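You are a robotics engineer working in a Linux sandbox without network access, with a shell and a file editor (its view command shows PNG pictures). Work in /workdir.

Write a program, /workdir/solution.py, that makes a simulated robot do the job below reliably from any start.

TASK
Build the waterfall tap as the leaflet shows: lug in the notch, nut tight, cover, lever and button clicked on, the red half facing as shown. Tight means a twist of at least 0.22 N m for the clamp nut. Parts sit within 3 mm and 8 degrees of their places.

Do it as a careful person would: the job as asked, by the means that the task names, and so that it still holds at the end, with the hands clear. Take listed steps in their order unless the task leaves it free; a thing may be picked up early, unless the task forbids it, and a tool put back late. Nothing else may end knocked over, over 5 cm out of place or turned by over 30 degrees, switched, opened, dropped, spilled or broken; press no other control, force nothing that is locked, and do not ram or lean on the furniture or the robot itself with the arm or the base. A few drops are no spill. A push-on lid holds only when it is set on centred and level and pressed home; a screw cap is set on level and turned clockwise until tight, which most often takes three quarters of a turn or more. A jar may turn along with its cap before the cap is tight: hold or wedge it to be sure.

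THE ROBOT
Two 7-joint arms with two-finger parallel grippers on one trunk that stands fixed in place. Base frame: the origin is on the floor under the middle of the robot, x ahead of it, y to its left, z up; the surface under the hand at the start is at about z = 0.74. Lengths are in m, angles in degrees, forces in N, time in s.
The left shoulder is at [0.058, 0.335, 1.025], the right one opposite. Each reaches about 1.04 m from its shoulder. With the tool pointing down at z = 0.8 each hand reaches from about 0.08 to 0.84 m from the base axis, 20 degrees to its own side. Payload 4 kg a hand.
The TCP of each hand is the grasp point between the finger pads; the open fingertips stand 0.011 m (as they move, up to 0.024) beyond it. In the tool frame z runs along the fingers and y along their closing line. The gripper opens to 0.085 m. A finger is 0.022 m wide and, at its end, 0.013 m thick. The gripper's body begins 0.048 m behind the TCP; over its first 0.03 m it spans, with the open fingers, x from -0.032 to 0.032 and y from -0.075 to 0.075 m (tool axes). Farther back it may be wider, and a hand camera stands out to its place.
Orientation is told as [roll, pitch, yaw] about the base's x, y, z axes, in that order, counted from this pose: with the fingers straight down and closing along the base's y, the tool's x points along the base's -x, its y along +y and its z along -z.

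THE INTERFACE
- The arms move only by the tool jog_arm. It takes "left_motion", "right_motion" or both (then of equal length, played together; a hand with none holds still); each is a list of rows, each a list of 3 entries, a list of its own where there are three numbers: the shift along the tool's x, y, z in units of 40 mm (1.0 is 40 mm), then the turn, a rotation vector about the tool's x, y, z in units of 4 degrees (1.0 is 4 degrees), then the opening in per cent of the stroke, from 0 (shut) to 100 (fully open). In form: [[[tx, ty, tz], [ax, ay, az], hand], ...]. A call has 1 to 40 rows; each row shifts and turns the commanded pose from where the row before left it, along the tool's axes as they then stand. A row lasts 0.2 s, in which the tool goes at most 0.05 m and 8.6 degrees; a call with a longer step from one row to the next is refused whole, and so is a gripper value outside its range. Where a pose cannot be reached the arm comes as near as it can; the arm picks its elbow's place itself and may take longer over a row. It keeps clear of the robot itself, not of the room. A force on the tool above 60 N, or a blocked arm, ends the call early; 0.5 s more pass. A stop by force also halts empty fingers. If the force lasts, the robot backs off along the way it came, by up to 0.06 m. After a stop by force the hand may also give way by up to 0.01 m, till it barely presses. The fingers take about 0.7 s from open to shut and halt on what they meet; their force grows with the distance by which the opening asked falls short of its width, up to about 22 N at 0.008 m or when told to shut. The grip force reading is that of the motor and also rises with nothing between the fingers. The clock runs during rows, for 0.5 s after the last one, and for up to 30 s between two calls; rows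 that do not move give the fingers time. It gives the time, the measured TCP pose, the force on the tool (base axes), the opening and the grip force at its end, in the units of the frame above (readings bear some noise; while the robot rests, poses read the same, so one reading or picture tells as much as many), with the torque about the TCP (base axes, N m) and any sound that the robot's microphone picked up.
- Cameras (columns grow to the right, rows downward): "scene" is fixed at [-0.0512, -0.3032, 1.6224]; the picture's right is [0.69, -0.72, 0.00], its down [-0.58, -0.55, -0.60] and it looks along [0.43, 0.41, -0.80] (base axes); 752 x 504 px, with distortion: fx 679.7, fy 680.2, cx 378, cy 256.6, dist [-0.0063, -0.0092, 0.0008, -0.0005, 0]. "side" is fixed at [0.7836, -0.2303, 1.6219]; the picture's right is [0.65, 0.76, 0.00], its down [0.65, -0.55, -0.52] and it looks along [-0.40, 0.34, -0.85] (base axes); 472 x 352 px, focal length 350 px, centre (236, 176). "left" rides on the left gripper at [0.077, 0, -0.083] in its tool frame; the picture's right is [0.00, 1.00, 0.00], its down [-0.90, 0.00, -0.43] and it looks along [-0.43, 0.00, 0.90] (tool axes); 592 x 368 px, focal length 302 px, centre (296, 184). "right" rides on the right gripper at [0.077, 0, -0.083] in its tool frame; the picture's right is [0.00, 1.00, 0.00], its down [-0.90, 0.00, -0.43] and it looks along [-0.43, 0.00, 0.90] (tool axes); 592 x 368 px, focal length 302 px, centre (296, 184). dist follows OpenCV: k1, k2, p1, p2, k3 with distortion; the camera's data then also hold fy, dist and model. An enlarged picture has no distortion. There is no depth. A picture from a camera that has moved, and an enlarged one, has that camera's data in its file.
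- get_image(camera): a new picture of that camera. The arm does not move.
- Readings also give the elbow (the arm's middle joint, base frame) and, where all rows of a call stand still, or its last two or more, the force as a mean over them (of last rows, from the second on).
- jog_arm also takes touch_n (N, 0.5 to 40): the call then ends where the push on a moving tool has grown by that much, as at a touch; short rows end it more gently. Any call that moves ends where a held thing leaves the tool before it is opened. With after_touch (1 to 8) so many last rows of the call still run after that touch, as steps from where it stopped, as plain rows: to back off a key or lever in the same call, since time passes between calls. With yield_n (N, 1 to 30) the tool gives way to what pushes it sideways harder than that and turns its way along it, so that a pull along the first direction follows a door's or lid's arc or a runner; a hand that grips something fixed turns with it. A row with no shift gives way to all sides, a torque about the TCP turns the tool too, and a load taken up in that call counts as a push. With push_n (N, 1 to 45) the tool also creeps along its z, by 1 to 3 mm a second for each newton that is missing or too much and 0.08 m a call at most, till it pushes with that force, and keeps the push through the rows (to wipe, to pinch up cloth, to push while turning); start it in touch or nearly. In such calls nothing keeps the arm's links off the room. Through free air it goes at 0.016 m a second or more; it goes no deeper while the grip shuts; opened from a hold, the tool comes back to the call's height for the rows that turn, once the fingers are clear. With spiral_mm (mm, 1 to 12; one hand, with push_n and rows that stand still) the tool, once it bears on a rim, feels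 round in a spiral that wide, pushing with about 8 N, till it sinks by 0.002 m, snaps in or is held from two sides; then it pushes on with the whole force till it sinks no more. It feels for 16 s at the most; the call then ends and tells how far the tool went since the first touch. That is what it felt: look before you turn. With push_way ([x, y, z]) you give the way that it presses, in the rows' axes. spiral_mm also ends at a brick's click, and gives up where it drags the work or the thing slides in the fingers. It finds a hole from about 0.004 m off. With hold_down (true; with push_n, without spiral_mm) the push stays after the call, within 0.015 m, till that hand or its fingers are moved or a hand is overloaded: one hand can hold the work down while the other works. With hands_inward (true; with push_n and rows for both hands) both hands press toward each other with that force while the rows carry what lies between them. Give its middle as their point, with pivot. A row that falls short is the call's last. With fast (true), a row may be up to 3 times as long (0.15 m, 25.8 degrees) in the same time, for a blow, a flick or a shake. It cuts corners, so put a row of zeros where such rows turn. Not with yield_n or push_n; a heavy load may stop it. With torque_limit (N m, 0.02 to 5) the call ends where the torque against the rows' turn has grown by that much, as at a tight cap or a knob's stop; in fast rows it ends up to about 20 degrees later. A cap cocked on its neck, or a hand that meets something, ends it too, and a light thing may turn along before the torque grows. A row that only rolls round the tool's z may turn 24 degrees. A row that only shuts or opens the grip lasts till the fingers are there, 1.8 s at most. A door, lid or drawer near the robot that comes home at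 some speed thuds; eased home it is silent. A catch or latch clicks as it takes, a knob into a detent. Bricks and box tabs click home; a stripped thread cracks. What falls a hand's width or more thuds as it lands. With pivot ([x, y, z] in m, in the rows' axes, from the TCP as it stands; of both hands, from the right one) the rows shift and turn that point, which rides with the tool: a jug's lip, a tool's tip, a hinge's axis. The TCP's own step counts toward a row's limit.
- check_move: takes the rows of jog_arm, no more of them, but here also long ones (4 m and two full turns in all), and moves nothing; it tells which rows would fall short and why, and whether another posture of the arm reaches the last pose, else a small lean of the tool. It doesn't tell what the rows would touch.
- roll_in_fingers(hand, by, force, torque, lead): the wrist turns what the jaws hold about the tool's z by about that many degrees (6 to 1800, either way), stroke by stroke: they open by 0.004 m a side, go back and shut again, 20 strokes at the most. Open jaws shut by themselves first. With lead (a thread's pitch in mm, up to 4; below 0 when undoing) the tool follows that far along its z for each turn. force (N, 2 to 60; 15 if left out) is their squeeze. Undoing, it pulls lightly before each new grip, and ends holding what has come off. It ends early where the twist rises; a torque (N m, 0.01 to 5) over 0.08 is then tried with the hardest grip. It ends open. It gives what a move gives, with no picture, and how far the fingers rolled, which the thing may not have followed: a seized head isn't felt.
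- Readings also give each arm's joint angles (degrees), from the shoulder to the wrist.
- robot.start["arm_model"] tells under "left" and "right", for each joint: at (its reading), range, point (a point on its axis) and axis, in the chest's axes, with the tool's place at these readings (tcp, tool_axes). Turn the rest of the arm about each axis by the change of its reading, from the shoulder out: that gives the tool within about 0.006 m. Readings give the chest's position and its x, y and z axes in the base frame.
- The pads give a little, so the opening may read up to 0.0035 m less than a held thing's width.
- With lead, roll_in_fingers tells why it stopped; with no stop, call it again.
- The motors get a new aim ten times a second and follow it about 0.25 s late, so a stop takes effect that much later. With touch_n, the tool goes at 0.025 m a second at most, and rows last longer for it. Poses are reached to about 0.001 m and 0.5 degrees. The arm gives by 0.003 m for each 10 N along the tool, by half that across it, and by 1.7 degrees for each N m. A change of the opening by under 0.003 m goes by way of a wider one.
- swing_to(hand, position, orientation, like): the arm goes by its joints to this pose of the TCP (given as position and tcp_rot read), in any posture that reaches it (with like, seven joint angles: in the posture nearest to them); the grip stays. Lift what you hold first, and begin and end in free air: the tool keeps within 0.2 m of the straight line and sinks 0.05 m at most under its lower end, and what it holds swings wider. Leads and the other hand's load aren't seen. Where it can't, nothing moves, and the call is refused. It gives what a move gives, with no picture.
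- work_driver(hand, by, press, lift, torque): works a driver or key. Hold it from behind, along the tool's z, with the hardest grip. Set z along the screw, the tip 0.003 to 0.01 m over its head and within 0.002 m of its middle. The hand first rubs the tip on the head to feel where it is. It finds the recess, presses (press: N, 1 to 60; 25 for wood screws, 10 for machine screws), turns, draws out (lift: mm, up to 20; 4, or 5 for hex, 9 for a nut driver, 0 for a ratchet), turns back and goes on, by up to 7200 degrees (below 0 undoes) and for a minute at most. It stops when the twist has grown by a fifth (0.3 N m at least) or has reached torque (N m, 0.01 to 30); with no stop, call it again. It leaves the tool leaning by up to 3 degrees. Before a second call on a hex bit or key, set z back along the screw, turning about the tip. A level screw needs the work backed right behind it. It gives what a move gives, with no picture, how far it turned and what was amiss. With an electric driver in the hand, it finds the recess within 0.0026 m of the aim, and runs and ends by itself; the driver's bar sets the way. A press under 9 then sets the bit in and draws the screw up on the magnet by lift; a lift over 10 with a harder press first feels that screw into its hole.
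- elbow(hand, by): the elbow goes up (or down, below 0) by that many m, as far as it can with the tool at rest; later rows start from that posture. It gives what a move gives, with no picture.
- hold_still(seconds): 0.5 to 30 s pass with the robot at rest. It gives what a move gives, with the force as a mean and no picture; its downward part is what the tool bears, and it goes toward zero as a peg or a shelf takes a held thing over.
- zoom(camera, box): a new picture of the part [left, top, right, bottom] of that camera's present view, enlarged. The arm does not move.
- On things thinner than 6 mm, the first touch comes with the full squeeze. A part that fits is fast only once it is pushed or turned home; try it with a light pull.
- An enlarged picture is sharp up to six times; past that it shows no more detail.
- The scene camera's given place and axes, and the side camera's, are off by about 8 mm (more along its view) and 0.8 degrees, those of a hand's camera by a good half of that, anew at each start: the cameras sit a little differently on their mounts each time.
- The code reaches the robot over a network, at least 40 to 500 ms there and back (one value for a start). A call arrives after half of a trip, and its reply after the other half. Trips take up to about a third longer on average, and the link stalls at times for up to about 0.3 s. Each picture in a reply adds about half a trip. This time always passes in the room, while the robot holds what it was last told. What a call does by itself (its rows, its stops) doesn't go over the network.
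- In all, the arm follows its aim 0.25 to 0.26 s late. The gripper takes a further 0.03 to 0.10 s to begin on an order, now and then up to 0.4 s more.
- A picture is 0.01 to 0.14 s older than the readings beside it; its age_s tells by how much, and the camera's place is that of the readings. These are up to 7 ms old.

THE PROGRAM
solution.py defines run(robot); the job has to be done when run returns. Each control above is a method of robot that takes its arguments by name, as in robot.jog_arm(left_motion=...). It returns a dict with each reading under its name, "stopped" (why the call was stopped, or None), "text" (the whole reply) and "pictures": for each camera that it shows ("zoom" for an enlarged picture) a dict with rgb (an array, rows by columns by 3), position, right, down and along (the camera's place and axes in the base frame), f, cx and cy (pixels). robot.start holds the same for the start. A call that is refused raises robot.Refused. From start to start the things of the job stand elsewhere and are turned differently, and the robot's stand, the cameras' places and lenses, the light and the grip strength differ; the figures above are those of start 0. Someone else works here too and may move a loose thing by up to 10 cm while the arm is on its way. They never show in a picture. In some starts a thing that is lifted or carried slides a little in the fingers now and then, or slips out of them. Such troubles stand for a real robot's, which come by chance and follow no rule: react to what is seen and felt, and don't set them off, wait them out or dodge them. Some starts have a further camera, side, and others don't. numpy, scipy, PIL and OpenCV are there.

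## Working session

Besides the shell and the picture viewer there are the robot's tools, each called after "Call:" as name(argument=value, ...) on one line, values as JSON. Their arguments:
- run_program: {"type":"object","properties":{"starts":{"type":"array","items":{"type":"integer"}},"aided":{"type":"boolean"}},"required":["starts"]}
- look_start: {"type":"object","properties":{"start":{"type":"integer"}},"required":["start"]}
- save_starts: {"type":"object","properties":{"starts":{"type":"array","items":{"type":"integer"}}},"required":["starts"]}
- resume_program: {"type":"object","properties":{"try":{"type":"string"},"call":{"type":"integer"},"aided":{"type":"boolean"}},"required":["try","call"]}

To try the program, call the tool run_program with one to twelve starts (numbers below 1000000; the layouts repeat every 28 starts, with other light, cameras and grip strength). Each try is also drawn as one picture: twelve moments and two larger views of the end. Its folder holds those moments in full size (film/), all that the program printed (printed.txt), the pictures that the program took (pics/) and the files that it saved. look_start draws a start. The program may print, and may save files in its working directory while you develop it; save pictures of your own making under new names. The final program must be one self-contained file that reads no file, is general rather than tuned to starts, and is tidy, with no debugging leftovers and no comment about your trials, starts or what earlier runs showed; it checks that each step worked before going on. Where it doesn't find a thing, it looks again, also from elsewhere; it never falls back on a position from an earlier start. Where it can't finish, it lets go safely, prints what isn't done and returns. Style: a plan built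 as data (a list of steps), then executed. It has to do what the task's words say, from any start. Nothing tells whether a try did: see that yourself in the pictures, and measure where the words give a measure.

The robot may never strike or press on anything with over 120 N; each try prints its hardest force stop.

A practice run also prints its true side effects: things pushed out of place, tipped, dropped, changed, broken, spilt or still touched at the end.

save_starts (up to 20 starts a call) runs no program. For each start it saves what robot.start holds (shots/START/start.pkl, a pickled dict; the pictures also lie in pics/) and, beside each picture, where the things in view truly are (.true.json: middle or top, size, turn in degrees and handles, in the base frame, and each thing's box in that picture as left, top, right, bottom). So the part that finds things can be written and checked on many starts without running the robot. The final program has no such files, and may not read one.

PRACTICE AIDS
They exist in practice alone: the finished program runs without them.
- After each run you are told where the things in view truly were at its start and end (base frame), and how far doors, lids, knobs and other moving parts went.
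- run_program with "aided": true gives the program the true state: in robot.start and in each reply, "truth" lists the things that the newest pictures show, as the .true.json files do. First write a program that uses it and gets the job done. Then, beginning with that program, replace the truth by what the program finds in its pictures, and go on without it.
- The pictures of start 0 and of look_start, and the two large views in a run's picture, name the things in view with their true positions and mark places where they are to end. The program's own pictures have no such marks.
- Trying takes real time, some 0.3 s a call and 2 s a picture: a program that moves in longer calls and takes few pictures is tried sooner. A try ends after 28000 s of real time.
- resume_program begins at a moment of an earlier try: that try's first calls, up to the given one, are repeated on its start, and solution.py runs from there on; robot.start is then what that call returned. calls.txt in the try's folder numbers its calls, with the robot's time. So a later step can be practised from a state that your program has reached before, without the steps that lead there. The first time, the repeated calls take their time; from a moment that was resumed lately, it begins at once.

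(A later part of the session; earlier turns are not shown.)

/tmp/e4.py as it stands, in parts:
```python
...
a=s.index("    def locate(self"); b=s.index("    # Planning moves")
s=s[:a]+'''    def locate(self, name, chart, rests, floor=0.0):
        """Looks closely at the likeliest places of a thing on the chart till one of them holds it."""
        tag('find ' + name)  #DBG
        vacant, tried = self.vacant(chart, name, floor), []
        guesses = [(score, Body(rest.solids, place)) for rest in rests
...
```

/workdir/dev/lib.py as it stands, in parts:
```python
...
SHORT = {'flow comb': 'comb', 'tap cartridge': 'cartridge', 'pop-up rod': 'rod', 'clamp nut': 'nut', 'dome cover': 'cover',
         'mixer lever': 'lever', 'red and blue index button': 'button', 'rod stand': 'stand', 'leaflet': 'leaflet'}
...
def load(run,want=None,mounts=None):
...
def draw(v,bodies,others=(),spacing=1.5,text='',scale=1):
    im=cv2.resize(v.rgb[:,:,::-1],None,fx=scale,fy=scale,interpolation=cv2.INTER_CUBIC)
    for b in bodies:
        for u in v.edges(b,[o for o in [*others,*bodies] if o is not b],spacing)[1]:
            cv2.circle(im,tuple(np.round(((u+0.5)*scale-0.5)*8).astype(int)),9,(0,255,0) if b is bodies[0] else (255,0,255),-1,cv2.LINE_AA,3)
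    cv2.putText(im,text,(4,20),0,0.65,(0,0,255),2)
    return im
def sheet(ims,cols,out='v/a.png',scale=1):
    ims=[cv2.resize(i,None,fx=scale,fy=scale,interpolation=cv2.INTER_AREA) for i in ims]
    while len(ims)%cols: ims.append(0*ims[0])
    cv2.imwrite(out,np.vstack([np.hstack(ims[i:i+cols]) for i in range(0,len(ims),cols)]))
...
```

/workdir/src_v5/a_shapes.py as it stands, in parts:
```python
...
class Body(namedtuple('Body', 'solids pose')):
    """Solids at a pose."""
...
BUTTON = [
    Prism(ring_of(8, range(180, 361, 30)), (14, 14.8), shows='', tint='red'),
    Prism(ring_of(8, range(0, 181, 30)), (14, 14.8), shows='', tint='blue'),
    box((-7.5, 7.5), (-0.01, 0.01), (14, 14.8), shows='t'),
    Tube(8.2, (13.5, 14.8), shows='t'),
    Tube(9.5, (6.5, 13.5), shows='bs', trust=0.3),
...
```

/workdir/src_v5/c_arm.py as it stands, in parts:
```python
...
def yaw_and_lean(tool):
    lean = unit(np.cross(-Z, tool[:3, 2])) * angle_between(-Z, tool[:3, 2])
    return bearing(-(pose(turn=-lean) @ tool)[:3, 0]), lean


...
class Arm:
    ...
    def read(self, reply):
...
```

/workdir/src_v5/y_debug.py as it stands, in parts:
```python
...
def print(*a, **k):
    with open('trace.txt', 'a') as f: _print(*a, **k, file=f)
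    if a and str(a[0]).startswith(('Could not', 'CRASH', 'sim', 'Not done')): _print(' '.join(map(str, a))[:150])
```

Call:
run_program(starts=[121,122,123,124,125,128,114,120,126,127,129,130], aided=true)

```text
start 121: the program ran to its end; ended at 1187 s after 486 calls; force stops 0; side effects: none; picture: runs/031_start121/film.png
truly, at the start (base frame, m): flow comb middle [0.501, 0.126, 0.753], turned 78.0 degrees; tap cartridge middle [0.403, -0.014, 0.775], turned -180.0 degrees; pop-up rod middle [0.589, 0.133, 0.79], turned -64.0 degrees; clamp nut middle [0.363, 0.058, 0.748], turned -143.0 degrees; dome cover middle [0.428, -0.202, 0.753], turned 146.0 degrees; mixer lever middle [0.603, 0.022, 0.752], turned -147.0 degrees; red and blue index button middle [0.514, 0.036, 0.747], turned -40.0 degrees; leaflet middle [0.828, -0.2, 0.873], turned -72.0 degrees; rod stand middle [0.588, 0.134, 0.756], turned -64.0 degrees
truly, at the end (base frame, m): flow comb middle [0.43, -0.081, 0.815], turned 90.0 degrees; tap cartridge middle [0.504, -0.08, 0.851], turned -91.0 degrees; pop-up rod middle [0.547, -0.081, 0.8], turned 36.0 degrees; clamp nut middle [0.505, -0.08, 0.853], turned -54.0 degrees; dome cover middle [0.505, -0.08, 0.857], turned 156.0 degrees; mixer lever middle [0.483, -0.08, 0.885], turned -91.0 degrees; red and blue index button middle [0.505, -0.08, 0.899], turned -109.0 degrees; rod stand middle [0.588, 0.132, 0.756], turned -64.0 degrees
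Could not click the cover on: stopped in row 1 (right hand): the held thing left the tool; the commanded pose is now the measured one
Could not click the cover on: stopped in row 8 (right hand): the held thing left the tool; the commanded pose is now the measured one
Could not set the rod into its guide: the rod does not go in
sim 1186.5 real 1954 pictures 114 calls 374 max left elbow y 0.4218 swings 7 turn 0.4

start 122: the program ran to its end; ended at 951 s after 366 calls; force stops 0; side effects: none; picture: runs/031_start122/film.png
truly, at the start (base frame, m): flow comb middle [0.287, 0.192, 0.753], turned 145.0 degrees; tap cartridge middle [0.343, 0.119, 0.775], turned -71.0 degrees; pop-up rod middle [0.364, 0.222, 0.79], turned -116.0 degrees; clamp nut middle [0.5, 0.074, 0.748], turned 170.0 degrees; dome cover middle [0.356, -0.083, 0.753], turned -106.0 degrees; mixer lever middle [0.386, -0.285, 0.752], turned -25.0 degrees; red and blue index button middle [0.337, -0.197, 0.747], turned -41.0 degrees; rod stand middle [0.364, 0.223, 0.756], turned -116.0 degrees; leaflet middle [0.746, 0.101, 0.873], turned -99.0 degrees
truly, at the end (base frame, m): flow comb middle [0.329, 0.019, 0.815], turned 90.0 degrees; tap cartridge middle [0.403, 0.019, 0.851], turned -91.0 degrees; pop-up rod middle [0.447, 0.02, 0.8], turned -11.0 degrees; clamp nut middle [0.405, 0.02, 0.853], turned 166.0 degrees; dome cover middle [0.405, 0.02, 0.857], turned 0.0 degrees; mixer lever middle [0.383, 0.019, 0.885], turned -90.0 degrees; red and blue index button middle [0.405, 0.019, 0.899], turned -90.0 degrees; rod stand middle [0.363, 0.223, 0.756], turned -116.0 degrees
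sim 950.6 real 1603 pictures 82 calls 286 max left elbow y 0.4585 swings 10 turn 0.5

start 123: the program ran to its end; ended at 884 s after 369 calls; force stops 0; side effects: none; picture: runs/031_start123/film.png
truly, at the start (base frame, m): flow comb middle [0.516, 0.233, 0.753], turned 43.0 degrees; tap cartridge middle [0.421, 0.394, 0.775], turned -23.0 degrees; pop-up rod middle [0.361, 0.319, 0.79], turned -115.0 degrees; clamp nut middle [0.337, 0.181, 0.748], turned -23.0 degrees; dome cover middle [0.404, -0.163, 0.753], turned 136.0 degrees; mixer lever middle [0.51, -0.186, 0.752], turned -128.0 degrees; red and blue index button middle [0.482, -0.023, 0.747], turned 124.0 degrees; rod stand middle [0.361, 0.321, 0.756], turned -115.0 degrees; leaflet middle [0.713, -0.011, 0.873], turned -94.0 degrees
truly, at the end (base frame, m): flow comb middle [0.379, 0.07, 0.815], turned -90.0 degrees; tap cartridge middle [0.453, 0.071, 0.851], turned -91.0 degrees; pop-up rod middle [0.497, 0.07, 0.8], turned -115.0 degrees; clamp nut middle [0.455, 0.07, 0.853], turned -5.0 degrees; dome cover middle [0.455, 0.07, 0.857], turned -179.0 degrees; mixer lever middle [0.433, 0.071, 0.885], turned -90.0 degrees; red and blue index button middle [0.455, 0.071, 0.899], turned -90.0 degrees; rod stand middle [0.361, 0.32, 0.756], turned -115.0 degrees
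sim 884.4 real 1542 pictures 80 calls 291 max left elbow y 0.5065 swings 9 turn 0.6

start 124: the program ran to its end; ended at 969 s after 380 calls; force stops 0; side effects: none; picture: runs/031_start124/film.png
truly, at the start (base frame, m): flow comb middle [0.379, -0.209, 0.753], turned -171.0 degrees; tap cartridge middle [0.363, 0.07, 0.775], turned 174.0 degrees; pop-up rod middle [0.432, 0.116, 0.79], turned -79.0 degrees; clamp nut middle [0.274, 0.03, 0.748], turned 39.0 degrees; dome cover middle [0.466, -0.286, 0.753], turned -94.0 degrees; mixer lever middle [0.293, -0.235, 0.752], turned 102.0 degrees; red and blue index button middle [0.551, -0.058, 0.747], turned 47.0 degrees; rod stand middle [0.431, 0.118, 0.756], turned -79.0 degrees; leaflet middle [0.734, -0.176, 0.873], turned -78.0 degrees
truly, at the end (base frame, m): flow comb middle [0.33, -0.08, 0.815], turned -90.0 degrees; tap cartridge middle [0.404, -0.08, 0.851], turned -89.0 degrees; pop-up rod middle [0.447, -0.08, 0.8], turned 26.0 degrees; clamp nut middle [0.405, -0.08, 0.853], turned -9.0 degrees; dome cover middle [0.405, -0.08, 0.857], turned -124.0 degrees; mixer lever middle [0.383, -0.08, 0.885], turned -91.0 degrees; red and blue index button middle [0.405, -0.08, 0.899], turned -89.0 degrees; rod stand middle [0.431, 0.118, 0.756], turned -79.0 degrees
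sim 969.2 real 1604 pictures 80 calls 302 max left elbow y 0.4719 swings 14 turn 0.8

start 125: the program ran to its end; ended at 989 s after 393 calls; force stops 0; side effects: none; picture: runs/031_start125/film.png
truly, at the start (base frame, m): flow comb middle [0.389, -0.157, 0.753], turned 21.0 degrees; tap cartridge middle [0.546, -0.202, 0.775], turned 45.0 degrees; pop-up rod middle [0.364, 0.139, 0.79], turned -127.0 degrees; clamp nut middle [0.566, 0.14, 0.748], turned -87.0 degrees; dome cover middle [0.581, -0.096, 0.753], turned -90.0 degrees; mixer lever middle [0.413, -0.277, 0.752], turned -111.0 degrees; red and blue index button middle [0.594, -0.283, 0.747], turned 22.0 degrees; rod stand middle [0.365, 0.14, 0.756], turned -127.0 degrees
truly, at the end (base frame, m): flow comb middle [0.38, -0.081, 0.815], turned 90.0 degrees; tap cartridge middle [0.453, -0.08, 0.851], turned -89.0 degrees; pop-up rod middle [0.497, -0.08, 0.8], turned -37.0 degrees; clamp nut middle [0.455, -0.08, 0.853], turned -17.0 degrees; dome cover middle [0.455, -0.08, 0.857], turned -75.0 degrees; mixer lever middle [0.433, -0.08, 0.885], turned -89.0 degrees; red and blue index button middle [0.455, -0.08, 0.899], turned -90.0 degrees; rod stand middle [0.365, 0.14, 0.756], turned -127.0 degrees
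Could not click the lever on: the fingers missed the lever
sim 989.3 real 1640 pictures 85 calls 310 max left elbow y 0.4195 swings 9 turn 0.6

start 128: the program ran to its end; ended at 1141 s after 386 calls; force stops 0; side effects: none; picture: runs/031_start128/film.png
truly, at the start (base frame, m): flow comb middle [0.516, -0.014, 0.753], turned -1.0 degrees; tap cartridge middle [0.629, 0.231, 0.775], turned -170.0 degrees; pop-up rod middle [0.745, 0.153, 0.79], turned -75.0 degrees; clamp nut middle [0.616, 0.066, 0.748], turned 149.0 degrees; dome cover middle [0.562, -0.22, 0.753], turned -86.0 degrees; mixer lever middle [0.664, -0.238, 0.752], turned -77.0 degrees; red and blue index button middle [0.568, -0.109, 0.747], turned -14.0 degrees; rod stand middle [0.744, 0.154, 0.756], turned -75.0 degrees
truly, at the end (base frame, m): flow comb middle [0.58, -0.08, 0.815], turned -90.0 degrees; tap cartridge middle [0.654, -0.081, 0.851], turned -89.0 degrees; pop-up rod middle [0.697, -0.081, 0.8], turned -77.0 degrees; clamp nut middle [0.655, -0.08, 0.853], turned 136.0 degrees; dome cover middle [0.655, -0.08, 0.857], turned -86.0 degrees; mixer lever middle [0.633, -0.081, 0.885], turned -91.0 degrees; red and blue index button middle [0.655, -0.081, 0.899], turned -91.0 degrees
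sim 1140.5 real 1980 pictures 80 calls 307 max left elbow y 0.4241 swings 9 turn 0.4

start 114: the program ran to its end; ended at 984 s after 371 calls; force stops 0; side effects: none; picture: runs/031_start114/film.png
truly, at the start (base frame, m): flow comb middle [0.523, 0.096, 0.753], turned 20.0 degrees; tap cartridge middle [0.639, -0.076, 0.775], turned 74.0 degrees; pop-up rod middle [0.425, 0.127, 0.79], turned -95.0 degrees; clamp nut middle [0.664, 0.221, 0.748], turned -82.0 degrees; dome cover middle [0.447, -0.066, 0.753], turned -172.0 degrees; mixer lever middle [0.54, -0.064, 0.752], turned -152.0 degrees; red and blue index button middle [0.38, -0.039, 0.747], turned -78.0 degrees; rod stand middle [0.425, 0.128, 0.756], turned -95.0 degrees
truly, at the end (base frame, m): flow comb middle [0.43, 0.02, 0.815], turned -90.0 degrees; tap cartridge middle [0.503, 0.02, 0.851], turned -93.0 degrees; pop-up rod middle [0.547, 0.02, 0.8], turned 145.0 degrees; clamp nut middle [0.505, 0.02, 0.853], turned -22.0 degrees; dome cover middle [0.505, 0.02, 0.857], turned -67.0 degrees; mixer lever middle [0.483, 0.019, 0.885], turned -88.0 degrees; red and blue index button middle [0.505, 0.02, 0.899], turned -91.0 degrees; rod stand middle [0.425, 0.128, 0.756], turned -95.0 degrees
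sim 983.7 real 1621 pictures 82 calls 291 max left elbow y 0.4197 swings 10 turn 0.4

start 120: the program ran to its end; ended at 1060 s after 401 calls; force stops 0; side effects: none; picture: runs/031_start120/film.png
truly, at the start (base frame, m): flow comb middle [0.399, -0.05, 0.753], turned -118.0 degrees; tap cartridge middle [0.308, -0.222, 0.775], turned -143.0 degrees; pop-up rod middle [0.446, 0.119, 0.79], turned -91.0 degrees; clamp nut middle [0.277, -0.09, 0.748], turned 27.0 degrees; dome cover middle [0.513, -0.038, 0.753], turned -125.0 degrees; mixer lever middle [0.486, -0.368, 0.752], turned -4.0 degrees; red and blue index button middle [0.479, -0.102, 0.747], turned 123.0 degrees; leaflet middle [0.718, -0.246, 0.873], turned -99.0 degrees; rod stand middle [0.445, 0.12, 0.756], turned -91.0 degrees
truly, at the end (base frame, m): flow comb middle [0.33, -0.13, 0.815], turned -90.0 degrees; tap cartridge middle [0.404, -0.13, 0.851], turned -91.0 degrees; pop-up rod middle [0.447, -0.129, 0.8], turned 11.0 degrees; clamp nut middle [0.405, -0.13, 0.853], turned 8.0 degrees; dome cover middle [0.405, -0.13, 0.857], turned -35.0 degrees; mixer lever middle [0.383, -0.13, 0.885], turned -89.0 degrees; red and blue index button middle [0.405, -0.13, 0.899], turned -90.0 degrees; rod stand middle [0.445, 0.12, 0.756], turned -91.0 degrees
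sim 1059.4 real 1796 pictures 88 calls 315 max left elbow y 0.4311 swings 13 turn 0.9

start 126: the program ran to its end; ended at 940 s after 372 calls; force stops 0; side effects: none; picture: runs/031_start126/film.png
truly, at the start (base frame, m): flow comb middle [0.429, 0.184, 0.753], turned -112.0 degrees; tap cartridge middle [0.464, 0.087, 0.775], turned 26.0 degrees; pop-up rod middle [0.629, 0.126, 0.79], turned -70.0 degrees; clamp nut middle [0.383, 0.054, 0.748], turned -2.0 degrees; dome cover middle [0.565, -0.146, 0.753], turned 17.0 degrees; mixer lever middle [0.457, -0.279, 0.752], turned 49.0 degrees; red and blue index button middle [0.446, -0.181, 0.747], turned 115.0 degrees; rod stand middle [0.628, 0.128, 0.756], turned -70.0 degrees
truly, at the end (base frame, m): flow comb middle [0.43, -0.03, 0.815], turned -90.0 degrees; tap cartridge middle [0.504, -0.03, 0.851], turned -90.0 degrees; pop-up rod middle [0.547, -0.03, 0.8], turned 35.0 degrees; clamp nut middle [0.505, -0.03, 0.853], turned -97.0 degrees; dome cover middle [0.505, -0.03, 0.857], turned 47.0 degrees; mixer lever middle [0.483, -0.031, 0.885], turned -89.0 degrees; red and blue index button middle [0.505, -0.03, 0.899], turned -90.0 degrees
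sim 939.8 real 1587 pictures 78 calls 296 max left elbow y 0.3885 swings 10 turn 0.6

start 127: the program ran to its end; ended at 934 s after 366 calls; force stops 0; side effects: none; picture: runs/031_start127/film.png
truly, at the start (base frame, m): flow comb middle [0.585, 0.001, 0.753], turned -36.0 degrees; tap cartridge middle [0.477, -0.11, 0.775], turned 7.0 degrees; pop-up rod middle [0.433, 0.287, 0.79], turned -54.0 degrees; clamp nut middle [0.379, 0.079, 0.748], turned 2.0 degrees; dome cover middle [0.523, -0.205, 0.753], turned -179.0 degrees; mixer lever middle [0.439, -0.302, 0.752], turned -44.0 degrees; red and blue index button middle [0.594, -0.06, 0.747], turned -139.0 degrees; rod stand middle [0.431, 0.288, 0.756], turned -54.0 degrees; leaflet middle [0.758, -0.004, 0.873], turned -82.0 degrees
truly, at the end (base frame, m): flow comb middle [0.429, 0.02, 0.815], turned -90.0 degrees; tap cartridge middle [0.503, 0.02, 0.851], turned -89.0 degrees; pop-up rod middle [0.547, 0.02, 0.8], turned -25.0 degrees; clamp nut middle [0.505, 0.02, 0.853], turned -102.0 degrees; dome cover middle [0.505, 0.02, 0.857], turned -104.0 degrees; mixer lever middle [0.483, 0.02, 0.885], turned -90.0 degrees; red and blue index button middle [0.505, 0.02, 0.899], turned -91.0 degrees; rod stand middle [0.431, 0.288, 0.756], turned -54.0 degrees
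sim 933.7 real 1559 pictures 80 calls 288 max left elbow y 0.3689 swings 9 turn 0.7

start 129: the program ran to its end; ended at 855 s after 353 calls; force stops 0; side effects: none; picture: runs/031_start129/film.png
truly, at the start (base frame, m): flow comb middle [0.328, 0.042, 0.753], turned -1.0 degrees; tap cartridge middle [0.572, 0.22, 0.775], turned 78.0 degrees; pop-up rod middle [0.406, 0.027, 0.79], turned -51.0 degrees; clamp nut middle [0.336, 0.197, 0.748], turned 61.0 degrees; dome cover middle [0.551, 0.08, 0.753], turned -82.0 degrees; mixer lever middle [0.546, -0.076, 0.752], turned -58.0 degrees; red and blue index button middle [0.44, -0.35, 0.747], turned -159.0 degrees; rod stand middle [0.405, 0.028, 0.756], turned -51.0 degrees; leaflet middle [0.783, -0.147, 0.873], turned -84.0 degrees
truly, at the end (base frame, m): flow comb middle [0.38, -0.08, 0.815], turned -90.0 degrees; tap cartridge middle [0.454, -0.081, 0.851], turned -89.0 degrees; pop-up rod middle [0.497, -0.08, 0.8], turned -156.0 degrees; clamp nut middle [0.455, -0.08, 0.853], turned -23.0 degrees; dome cover middle [0.455, -0.08, 0.857], turned -52.0 degrees; mixer lever middle [0.433, -0.081, 0.885], turned -90.0 degrees; red and blue index button middle [0.455, -0.081, 0.899], turned -90.0 degrees; rod stand middle [0.405, 0.028, 0.756], turned -51.0 degrees
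sim 854.6 real 1491 pictures 82 calls 273 max left elbow y 0.3592 swings 8 turn 0.5

start 130: the program ran to its end; ended at 1039 s after 412 calls; force stops 0; side effects: none; picture: runs/031_start130/film.png
truly, at the start (base frame, m): flow comb middle [0.455, 0.116, 0.753], turned -96.0 degrees; tap cartridge middle [0.65, -0.241, 0.775], turned 40.0 degrees; pop-up rod middle [0.512, 0.069, 0.79], turned -103.0 degrees; clamp nut middle [0.587, 0.179, 0.748], turned 167.0 degrees; dome cover middle [0.439, -0.131, 0.753], turned 165.0 degrees; mixer lever middle [0.548, -0.31, 0.752], turned -70.0 degrees; red and blue index button middle [0.476, 0.003, 0.747], turned 172.0 degrees; rod stand middle [0.512, 0.07, 0.756], turned -103.0 degrees; leaflet middle [0.862, -0.041, 0.873], turned -80.0 degrees
truly, at the end (base frame, m): flow comb middle [0.48, -0.081, 0.815], turned -90.0 degrees; tap cartridge middle [0.553, -0.08, 0.851], turned -91.0 degrees; pop-up rod middle [0.597, -0.08, 0.8], turned 152.0 degrees; clamp nut middle [0.555, -0.08, 0.853], turned -115.0 degrees; dome cover middle [0.555, -0.08, 0.857], turned 135.0 degrees; mixer lever middle [0.533, -0.08, 0.885], turned -90.0 degrees; red and blue index button middle [0.555, -0.08, 0.899], turned -90.0 degrees; rod stand middle [0.512, 0.07, 0.756], turned -103.0 degrees
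Could not set the nut on: the fingers missed the nut
sim 1038.5 real 1681 pictures 87 calls 327 max left elbow y 0.3976 swings 13 turn 0.5
```

```bash
cd /workdir; grep -n "plan button" runs/031_start121/trace.txt; awk '/plan cover/{f=1} f' runs/031_start121/trace.txt | grep -v elbow | cut -c1-260 | head -150
```

```text
61:[827] plan button right cost 3.03 open 35.00 leans 0 0 tcp [-0.   0.  31.3] twists -1 -42 len 591 555
68:[891] plan button right cost 3.03 open 35.00 leans 0 0 tcp [-0.   0.  31.3] twists -1 -42 len 591 555
[606] plan cover right cost 2.79 open 66.00 leans 0 0 tcp [ 0.   0.  24.9] twists -2 3 len 397 538
[617] pick cover cover like 0.66 [ 429.15 -201.63    0.  ] err [1.2 0.4 0. ] yaw -56 tilt 0
    [639] pick cover r [ 429.6 -197.9   50.9] F[-0.6  0.5  0.4] gap 0.0 | row 1 (right hand): the held thing left the tool | 
Could not click the cover on: stopped in row 1 (right hand): the held thing left the tool; the commanded pose is now the measured one
[682] find cover cover like 0.61 [ 431.73 -204.17    0.  ] err [ 0.7 -0.2  0. ] yaw -52 tilt 0
[682] find cover cover like 0.38 [ 433.46 -203.71   24.7 ] err [ 2.5  0.3 24.7] yaw 128 tilt 0
[682] plan cover right cost 2.78 open 66.00 leans 0 0 tcp [ 0.   0.  24.9] twists -1 3 len 399 538
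[698] pick cover cover like 0.65 [ 431.68 -203.82    0.  ] err [0.7 0.2 0. ] yaw -52 tilt 0
    [717] pick cover r [ 431.5 -203.1  110.2] F[0.1 0.1 0. ] gap 0.0 | row 8 (right hand): the held thing left the tool | 
Could not click the cover on: stopped in row 8 (right hand): the held thing left the tool; the commanded pose is now the measured one
[755] find cover cover like 0.60 [ 439.9  -217.07    0.  ] err [ 0.9 -0.1  0. ] yaw -51 tilt 0
[755] find cover cover like 0.40 [ 439.47 -215.1    24.7 ] err [ 0.5  1.9 24.7] yaw 129 tilt 0
[755] plan cover right cost 2.77 open 66.00 leans 0 0 tcp [ 0.   0.  24.9] twists 1 3 len 403 538
[770] pick cover cover like 0.64 [ 439.74 -216.62    0.  ] err [0.7 0.4 0. ] yaw -51 tilt 0
[795]   witness 3.89 53 [582.75 157.98 387.43]
[807]   load cover like [0.57 0.49] gap 50.40 scan [ 0.5 -0.  -0. ] shift [0.  0.6 0.3] turn [ 0.  0. -0.] true [-0.6  0.7 25.1] err [ 0.2  0.5 -0.3] yaw -51 tilt 0
    [822] insert cover r [505.5 -79.8 129.2] F[ 2.6 -1.2 -1.1] gap 50.4 | row 13 (right hand): touch | heard: snap
[827]   seated cover like [0.64 0.53] fit [0.22 0.62 1.75] [ 0.04  0.08 -0.  ] goal vs truth err [0.6 0.2 0.5] yaw 114 tilt 0
[827] plan button right cost 3.03 open 35.00 leans 0 0 tcp [-0.   0.  31.3] twists -1 -42 len 591 555
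[827] plan lever right cost 2.67 open 60.00 leans 0 0 tcp [-0.  -0.  26.9] twists -77 -17 len 655 548
[842] pick lever lever like 0.61 [615.36   4.15   0.  ] err [0.4 0.6 0. ] yaw -0 tilt 0
[867]   witness 4.66 47 [620.91 134.07 404.73]
[873]   load lever like [0.5  0.51] gap 43.10 scan [-0.5 -0.  -0. ] shift [ 0.  -0.4  0.1] turn [-0.  0. -0.] true [-0.2  0.1 30.4] err [0.4 0.4 2.4] yaw 1 tilt 2
    [887] insert lever r [505.6 -80.1 161.2] F[-0.2  0.1 -1.8] gap 43.1 | row 12 (right hand): touch | heard: snap
[891]   seated lever like [0.45 0.48] fit [ 0.13 -0.08 -0.38] [-0.24  0.12 -1.27] goal vs truth err [0.6 0.6 0.5] yaw 1 tilt 0
[891] plan button right cost 3.03 open 35.00 leans 0 0 tcp [-0.   0.  31.3] twists -1 -42 len 591 555
[906] pick button button like 0.83 [514.5   36.58   0.  ] err [0.5 0.6 0. ] yaw 1 tilt 0
[925]   witness 5.31 40 [340.78  16.   381.18]
[936]   load button like [0.65 0.51] gap 18.70 scan [ 0.   0.6 -0. ] shift [ 0.  -0.3 -0.7] turn [ 0. -0. -0.] true [-0.2  0.4 31.6] err [0.3 0.7 0.9] yaw 19 tilt 1
    [948] insert button r [505.4 -79.6 186.9] F[-0.3  0.   0.6] gap 18.7 | row 6 (right hand): touch | 
[948]   load button like [0.65 0.56] gap 18.70 scan [ 0.   0.6 -0. ] shift [ 0.  -0.1 -0.1] turn [-0. -0. -0.] true [-0.6 -0.4 30.9] err [ 0.7 -0.   0.3] yaw 19 tilt 1
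[948]   insert button off [0.09 0.76 4.71] click False
    [952] insert button r [505.8 -80.1 182.6] F[1.3 0.2 0.2] gap 18.7 | row 3 (right hand): it sank and bears again, or is held from two sides | the right tool went since the first touch: [0.0005, -0.0003, -0.0003] | heard: snap
    [953] insert button r [505.9 -80.1 182.6] F[ 0.3  0.3 -0.2] gap 18.7 | row 4 (right hand): touch | 
[958]   seated button like [0.74 0.72] fit [ 0.38 -0.17  0.44] [-0.04 -0.07 -2.34] goal vs truth err [0.6 0.2 0.5] yaw 19 tilt 0
[958] plan rod left cost 4.99 open 30.00 leans 2 0 tcp [ -0.8  -2.9 101.5] twists -71 52 len 591 658
[992] pick rod rod like 0.72 [588.74 134.04   4.  ] err [-0.3  1.   0. ] yaw 154 tilt 2
[1020]   witness 4.43 45 [ 671.17 -249.89  383.18]
[1026]   load rod like [0.67 0.68] gap 13.80 scan [-0.5 -1.2  1. ] shift [ 1.9 -0.1  1.4] turn [-0.4  1.3  0. ] true [ -1.7   0.1 100.8] err [ 1.1  0.6 -1.8] yaw 158 tilt 1
[1037]   load rod like [0.81 0.53] gap 13.80 scan [ 0.  -0.6 -3. ] shift [-7.5  0.7 -0.9] turn [-0.1 -5.2  0. ] true [ -1.2   0.6 100.9] err [-6.9  0.5 -0.7] yaw 158 tilt 1
    [1052] insert rod l [549.5 -80.9 153.2] F[-1.  -0.2 -0.5] gap 13.8 | row 6 (left hand): touch | 
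[1052]   load rod like [0.75 0.45] gap 13.80 scan [-0.5 -1.2 -3. ] shift [ 1.  -0.9  0.7] turn [0.4 0.7 0. ] true [ -4.7   0.5 101.1] err [-2.4  1.3 -1.5] yaw 158 tilt 3
[1052]   insert rod off [ 0.62 -0.35 36.  ] click False
[1058]   load rod like [0.65 0.63] gap 13.80 scan [-0.5 -1.8  1.5] shift [ 6.8 -0.   0.6] turn [-0.3  4.7 -0. ] true [ -5.1   0.1 101.3] err [ 4.9  1.  -1.5] yaw 158 tilt 3
[1071]   load rod like [0.78 0.59] gap 13.80 scan [ 0.  -0.6 -4. ] shift [-7.6  0.6 -1.4] turn [ 0.3 -5.3  0. ] true [ -1.1  -0.1 100.7] err [-6.8  0.1 -0.8] yaw 159 tilt 2
    [1085] insert rod l [549.5 -80.  153.2] F[-0.5  0.3  0.3] gap 13.8 | row 6 (left hand): touch | 
[1085]   load rod like [0.67 0.47] gap 13.80 scan [-0.5 -1.8 -3. ] shift [ 2.  -0.7  0.8] turn [-0.2  1.4 -0. ] true [ -4.5  -0.7 101.1] err [-1.3  0.2 -1.4] yaw 159 tilt 3
[1085]   insert rod off [ 1.21  0.12 36.  ] click False
[1090]   load rod like [0.69 0.36] gap 13.80 scan [ 0.  -0.6 -2.5] shift [-0.   0.3 -0.4] turn [ 0.1 -0.   0. ] true [ -4.6  -0.4 102. ] err [-1.3  0.2 -0.1] yaw 159 tilt 3
[1103]   load rod like [0.76 0.39] gap 13.80 scan [  0.    0.6 -11. ] shift [-12.3   0.4  -3.2] turn [-0.3 -8.6  0. ] true [ -3.8   0.1 101.6] err [-14.5   0.3   2.1] yaw 159 tilt 2
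    [1116] insert rod l [547.5 -80.1 129.2] F[ 2.9  0.8 -1.3] gap 13.8 | row 16 (left hand): touch | 
[1116]   load rod like [0.66 0.64] gap 13.80 scan [ 0.  -1.8 -3.5] shift [10.6  0.9  3.5] turn [-0.3  7.5 -0.1] true [-10.3   0.6 101. ] err [ 2.9 -0.  -0.9] yaw 158 tilt 10
[1116]   insert rod off [ 6.23 -0.34 12.25] click False
Could not set the rod into its guide: the rod does not go in
[1130]   witness 4.27 45 [ 667.81 -252.24  385.05]
[1133]   load rod like [0.69 0.44] gap 13.80 scan [ 0.  -2.4 -2.5] shift [ 1.4 -1.1  1.1] turn [0.4 0.9 0. ] true [ -4.1  -0.2 102. ] err [-1.9  0.2 -1.6] yaw 159 tilt 3
[1145]   load rod like [0.68 0.72] gap 13.80 scan [ 0.  -2.4  1.5] shift [5.9 0.  0.3] turn [-0.  4. -0.] true [ -3.8  -0.5 101.3] err [ 3.7 -0.  -2.3] yaw 159 tilt 2
[1163]   load rod like [0.71 0.38] gap 13.80 scan [ 0.  -1.2 -1.5] shift [-4.2 -0.  -1.8] turn [ 0. -3.  0.] true [  0.3  -0.7 101. ] err [-4.8 -0.3 -0.9] yaw 159 tilt 1
[1163]   insert rod off [-2.52 -0.27 -1.48] click False
[1171]   seated rod like [0.78 0.68] fit [ 0.26 -0.2   1.03] [-0.06  0.05  0.  ] goal vs truth err [0.6 1.3 0.5] yaw -126 tilt 0
```

```bash
cd /workdir; export OMP_NUM_THREADS=1 OPENBLAS_NUM_THREADS=1; cat > dev/t1.py <<'EOF'
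exec(open('dev/lib.py').read())
D=pickle.load(open('runs/031_start121/log.pkl','rb'))
for l in D['log']:
    if l['time']>880 and l['time']<960:
        t=[x for x in l['truth'] if SHORT[x['name']]=='button']
        print(round(l['time']),l['tag'],l['side'],l['tool'][:3,3].round(1),round(yaw_and_lean(l['tool'])[0],1),t and (t[0]['centre'],t[0]['yaw'],t[0]['tilt']))
D,V,m=load('runs/031_start121',lambda t:'button' in t and 'find' not in t,D['mounts'])
ims=[]
for v in V:
    l=D['log'][v.index]
    ims.append(draw(v,[Body(BUTTON,p) for k,p in l.get('bodies',[])][-1:],text=f"{l['time']:.0f} {v.tag} {v.side}"))
sheet(ims,3,'v/a.png',0.9)
EOF
python3 dev/t1.py; grep -h "load button\|pick button button\|seated button" runs/031*/trace.txt | cut -c1-200
```

```text
891 seated lever right [505.  -79.9 246.6] -155.0 ([0.514, 0.036, 0.747], -40.0, 0)
891 seated lever left [621.6 135.  404.9] -124.5 ([0.514, 0.036, 0.747], -40.0, 0)
906 pick button right [514.7  37.6 120.3] -129.4 ([0.514, 0.036, 0.747], -40.0, 0)
936 insert button right [506.  -79.8 204.6] -179.9 ([0.506, -0.08, 0.921], -109.0, 1)
936 insert button left [342.5  17.  382.2] -29.8 ([0.506, -0.08, 0.921], -109.0, 1)
948 insert button right [505.4 -79.6 186.9] -179.9 ([0.505, -0.079, 0.903], -109.0, 1)
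948 insert button left [342.5  17.  382.2] -29.8 ([0.505, -0.079, 0.903], -109.0, 1)
958 seated button right [504.9 -80.3 258.1] -179.9 ([0.505, -0.08, 0.899], -109.0, 0)
958 seated button left [342.5  17.  382.2] -29.8 ([0.505, -0.08, 0.899], -109.0, 0)
[809] pick button button like 0.85 [379.66 -38.65   0.  ] err [-0.3  0.4  0. ] yaw -0 tilt 0
[836]   load button like [0.81 0.66] gap 18.60 scan [ 0.5  0.6 -0. ] shift [ 0.   0.3 -0.3] turn [-0.  0. -0.] true [ 0.8 -0.  32. ] err [-0.2  0.8  0.5] yaw 1 tilt 0
[844]   load button like [0.83 0.68] gap 18.60 scan [ 0.5  0.6 -0. ] shift [-0.  -0.2  0. ] turn [ 0. -0.  0.] true [ 0.7  0.3 31.9] err [0.3 0.6 0.3] yaw 1 tilt 0
[854]   seated button like [0.89 0.79] fit [-0.24 -0.13  0.5 ] [ 0.04  0.05 -0.17] goal vs truth err [-0.4 -0.3  1. ] yaw 1 tilt 0
[862] pick button button like 0.87 [ 479.05 -102.66    0.  ] err [ 0.  -0.7  0. ] yaw -0 tilt 0
[896]   load button like [0.8  0.38] gap 18.50 scan [-0.5 -0.  -0. ] shift [ 0.  -0.3  0.1] turn [-0. -0.  0.] true [-1.2 -0.1 34. ] err [ 0.  -0.5 -0.2] yaw 0 tilt 1
[914]   seated button like [0.89 0.77] fit [ 0.9  -0.23 -0.15] [-0.   -0.02  0.54] goal vs truth err [ 0.2 -0.1 -0. ] yaw -0 tilt 0
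[906] pick button button like 0.83 [514.5   36.58   0.  ] err [0.5 0.6 0. ] yaw 1 tilt 0
[936]   load button like [0.65 0.51] gap 18.70 scan [ 0.   0.6 -0. ] shift [ 0.  -0.3 -0.7] turn [ 0. -0. -0.] true [-0.2  0.4 31.6] err [0.3 0.7 0.9] yaw 19 tilt 1
[948]   load button like [0.65 0.56] gap 18.70 scan [ 0.   0.6 -0. ] shift [ 0.  -0.1 -0.1] turn [-0. -0. -0.] true [-0.6 -0.4 30.9] err [ 0.7 -0.   0.3] yaw 19 tilt 1
[958]   seated button like [0.74 0.72] fit [ 0.38 -0.17  0.44] [-0.04 -0.07 -2.34] goal vs truth err [0.6 0.2 0.5] yaw 19 tilt 0
[789] pick button button like 0.71 [ 336.83 -196.3     0.  ] err [-0.2  0.7  0. ] yaw -0 tilt 0
[814]   load button like [0.78 0.47] gap 18.70 scan [-0.5  0.6 -0. ] shift [-0.  -0.4 -0.5] turn [-0.  0. -0.] true [ 0.4  0.3 31.4] err [-0.3  0.5  0.8] yaw 0 tilt 0
[831]   seated button like [0.89 0.84] fit [-0.47 -0.26  0.79] [-0.02  0.09  0.5 ] goal vs truth err [-0.2  1.1  0.3] yaw 0 tilt 0
[726] pick button button like 0.88 [481.18 -22.11   0.  ] err [-0.8  0.9  0. ] yaw 0 tilt 0
[759]   load button like [0.73 0.3 ] gap 18.90 scan [-0.5  1.2 -0. ] shift [ 0.  -0.3  0.4] turn [-0.  0.  0.] true [ 1.4  0.3 31.5] err [-0.9 -1.  -0.1] yaw 0 tilt 0
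[775]   seated button like [0.8  0.84] fit [-0.13  0.25  0.25] [ 0.04 -0.   -0.29] goal vs truth err [-0.4 -0.5  0.7] yaw 0 tilt 0
[814] pick button button like 0.88 [550.18 -58.09   0.  ] err [-0.8 -0.1  0. ] yaw -1 tilt 0
[847]   load button like [0.87 0.64] gap 18.80 scan [ 0.5 -0.  -0. ] shift [0.  0.6 0.1] turn [0. 0. 0.] true [ 0.7 -0.  32.3] err [-1.1  0.3  0.4] yaw -1 tilt 0
[864]   seated button like [0.87 0.84] fit [ 0.18 -0.14 -0.03] [-0.02 -0.05  0.62] goal vs truth err [-0.4 -0.4  0.2] yaw -1 tilt 0
[818] pick button button like 0.78 [ 593.85 -283.85    0.  ] err [-0.1 -0.8  0. ] yaw -1 tilt 0
[853]   load button like [0.75 0.62] gap 18.80 scan [ 1.   1.2 -0. ] shift [ 0.   1.1 -1. ] turn [ 0.  0. -0.] true [ 0.7 -0.1 32.4] err [-0.6 -0.1  1.4] yaw -0 tilt 0
[869]   seated button like [0.86 0.78] fit [ 0.03 -0.19  1.59] [ 0.02  0.   -0.11] goal vs truth err [-0.1 -0.6  0.5] yaw -0 tilt 0
[772] pick button button like 0.85 [ 445.25 -180.95    0.  ] err [-0.7  0.1  0. ] yaw 0 tilt 0
[805]   load button like [0.81 0.62] gap 18.80 scan [-0.5  1.2 -0. ] shift [ 0.  -1.  -1.6] turn [-0. -0.  0.] true [-0.4  0.7 31.7] err [-1.  -0.6  1.4] yaw -0 tilt 0
[821]   seated button like [0.89 0.81] fit [ 0.6  -0.58 -0.05] [-0.01 -0.05 -0.2 ] goal vs truth err [-0.2 -0.6  0. ] yaw -0 tilt 0
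[783] pick button button like 0.83 [593.34 -60.49   0.  ] err [-0.7 -0.5  0. ] yaw 0 tilt 0
[812]   load button like [0.82 0.62] gap 18.70 scan [ 0.5 -0.6 -0. ] shift [-0.   0.2  0.6] turn [-0. -0. -0.] true [ 0.9  0.4 30.7] err [-1.1 -0.  -0.7] yaw 1 tilt 0
[829]   seated button like [0.89 0.83] fit [-0.64 -0.12 -0.59] [ 0.03 -0.02 -0.64] goal vs truth err [-0.7 -0.1  0.4] yaw 1 tilt 0
[921] pick button button like 0.85 [ 568.19 -109.09    0.  ] err [ 0.2 -0.1  0. ] yaw 0 tilt 0
[969]   load button like [0.83 0.82] gap 18.70 scan [ 0.5  0.6 -0. ] shift [ 0.7  0.3 -0.5] turn [-0. -0. -0.] true [-15.2   0.   29.6] err [ 0.  -0.6  0.7] yaw 1 tilt 1
[989]   seated button like [0.9  0.88] fit [ 0.27 -0.86  0.53] [ 0.01 -0.   -0.8 ] goal vs truth err [-0.3  0.7  0.4] yaw 1 tilt 0
[722] pick button button like 0.83 [ 439.56 -350.13    0.  ] err [-0.4 -0.1  0. ] yaw -1 tilt 0
[744]   load button like [0.85 0.56] gap 19.20 scan [ 0.5  0.6 -0. ] shift [ 0.   0.4 -0.9] turn [ 0. -0. -0.] true [-0.1 -0.1 31.1] err [ 0.3 -0.6  0.5] yaw -0 tilt 0
[750]   load button like [0.86 0.64] gap 19.20 scan [ 0. -0. -0.] shift [-0.  -0.5  0.5] turn [-0.  0. -0.] true [ 0.2 -0.4 31.8] err [-0.1 -0.6  0.7] yaw -0 tilt 0
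[758]   seated button like [0.88 0.81] fit [-0.07 -0.89 -0.27] [-0.02 -0.01 -0.42] goal vs truth err [-0.   0.6  0.3] yaw -0 tilt 0
[870] pick button button like 0.80 [475.34   2.95   0.  ] err [-0.7 -0.1  0. ] yaw -0 tilt 0
[901]   load button like [0.85 0.53] gap 18.90 scan [-1.  -0.6 -0. ] shift [-0.  -0.9  1.1] turn [ 0. -0. -0.] true [ 0.5  0.2 30.7] err [ 0.4 -0.5 -0.9] yaw -0 tilt 1
[917]   seated button like [0.9  0.87] fit [-0.17 -0.11  0.35] [-0.01  0.02  0.34] goal vs truth err [-0.7 -0.3  0.3] yaw -0 tilt 0
```

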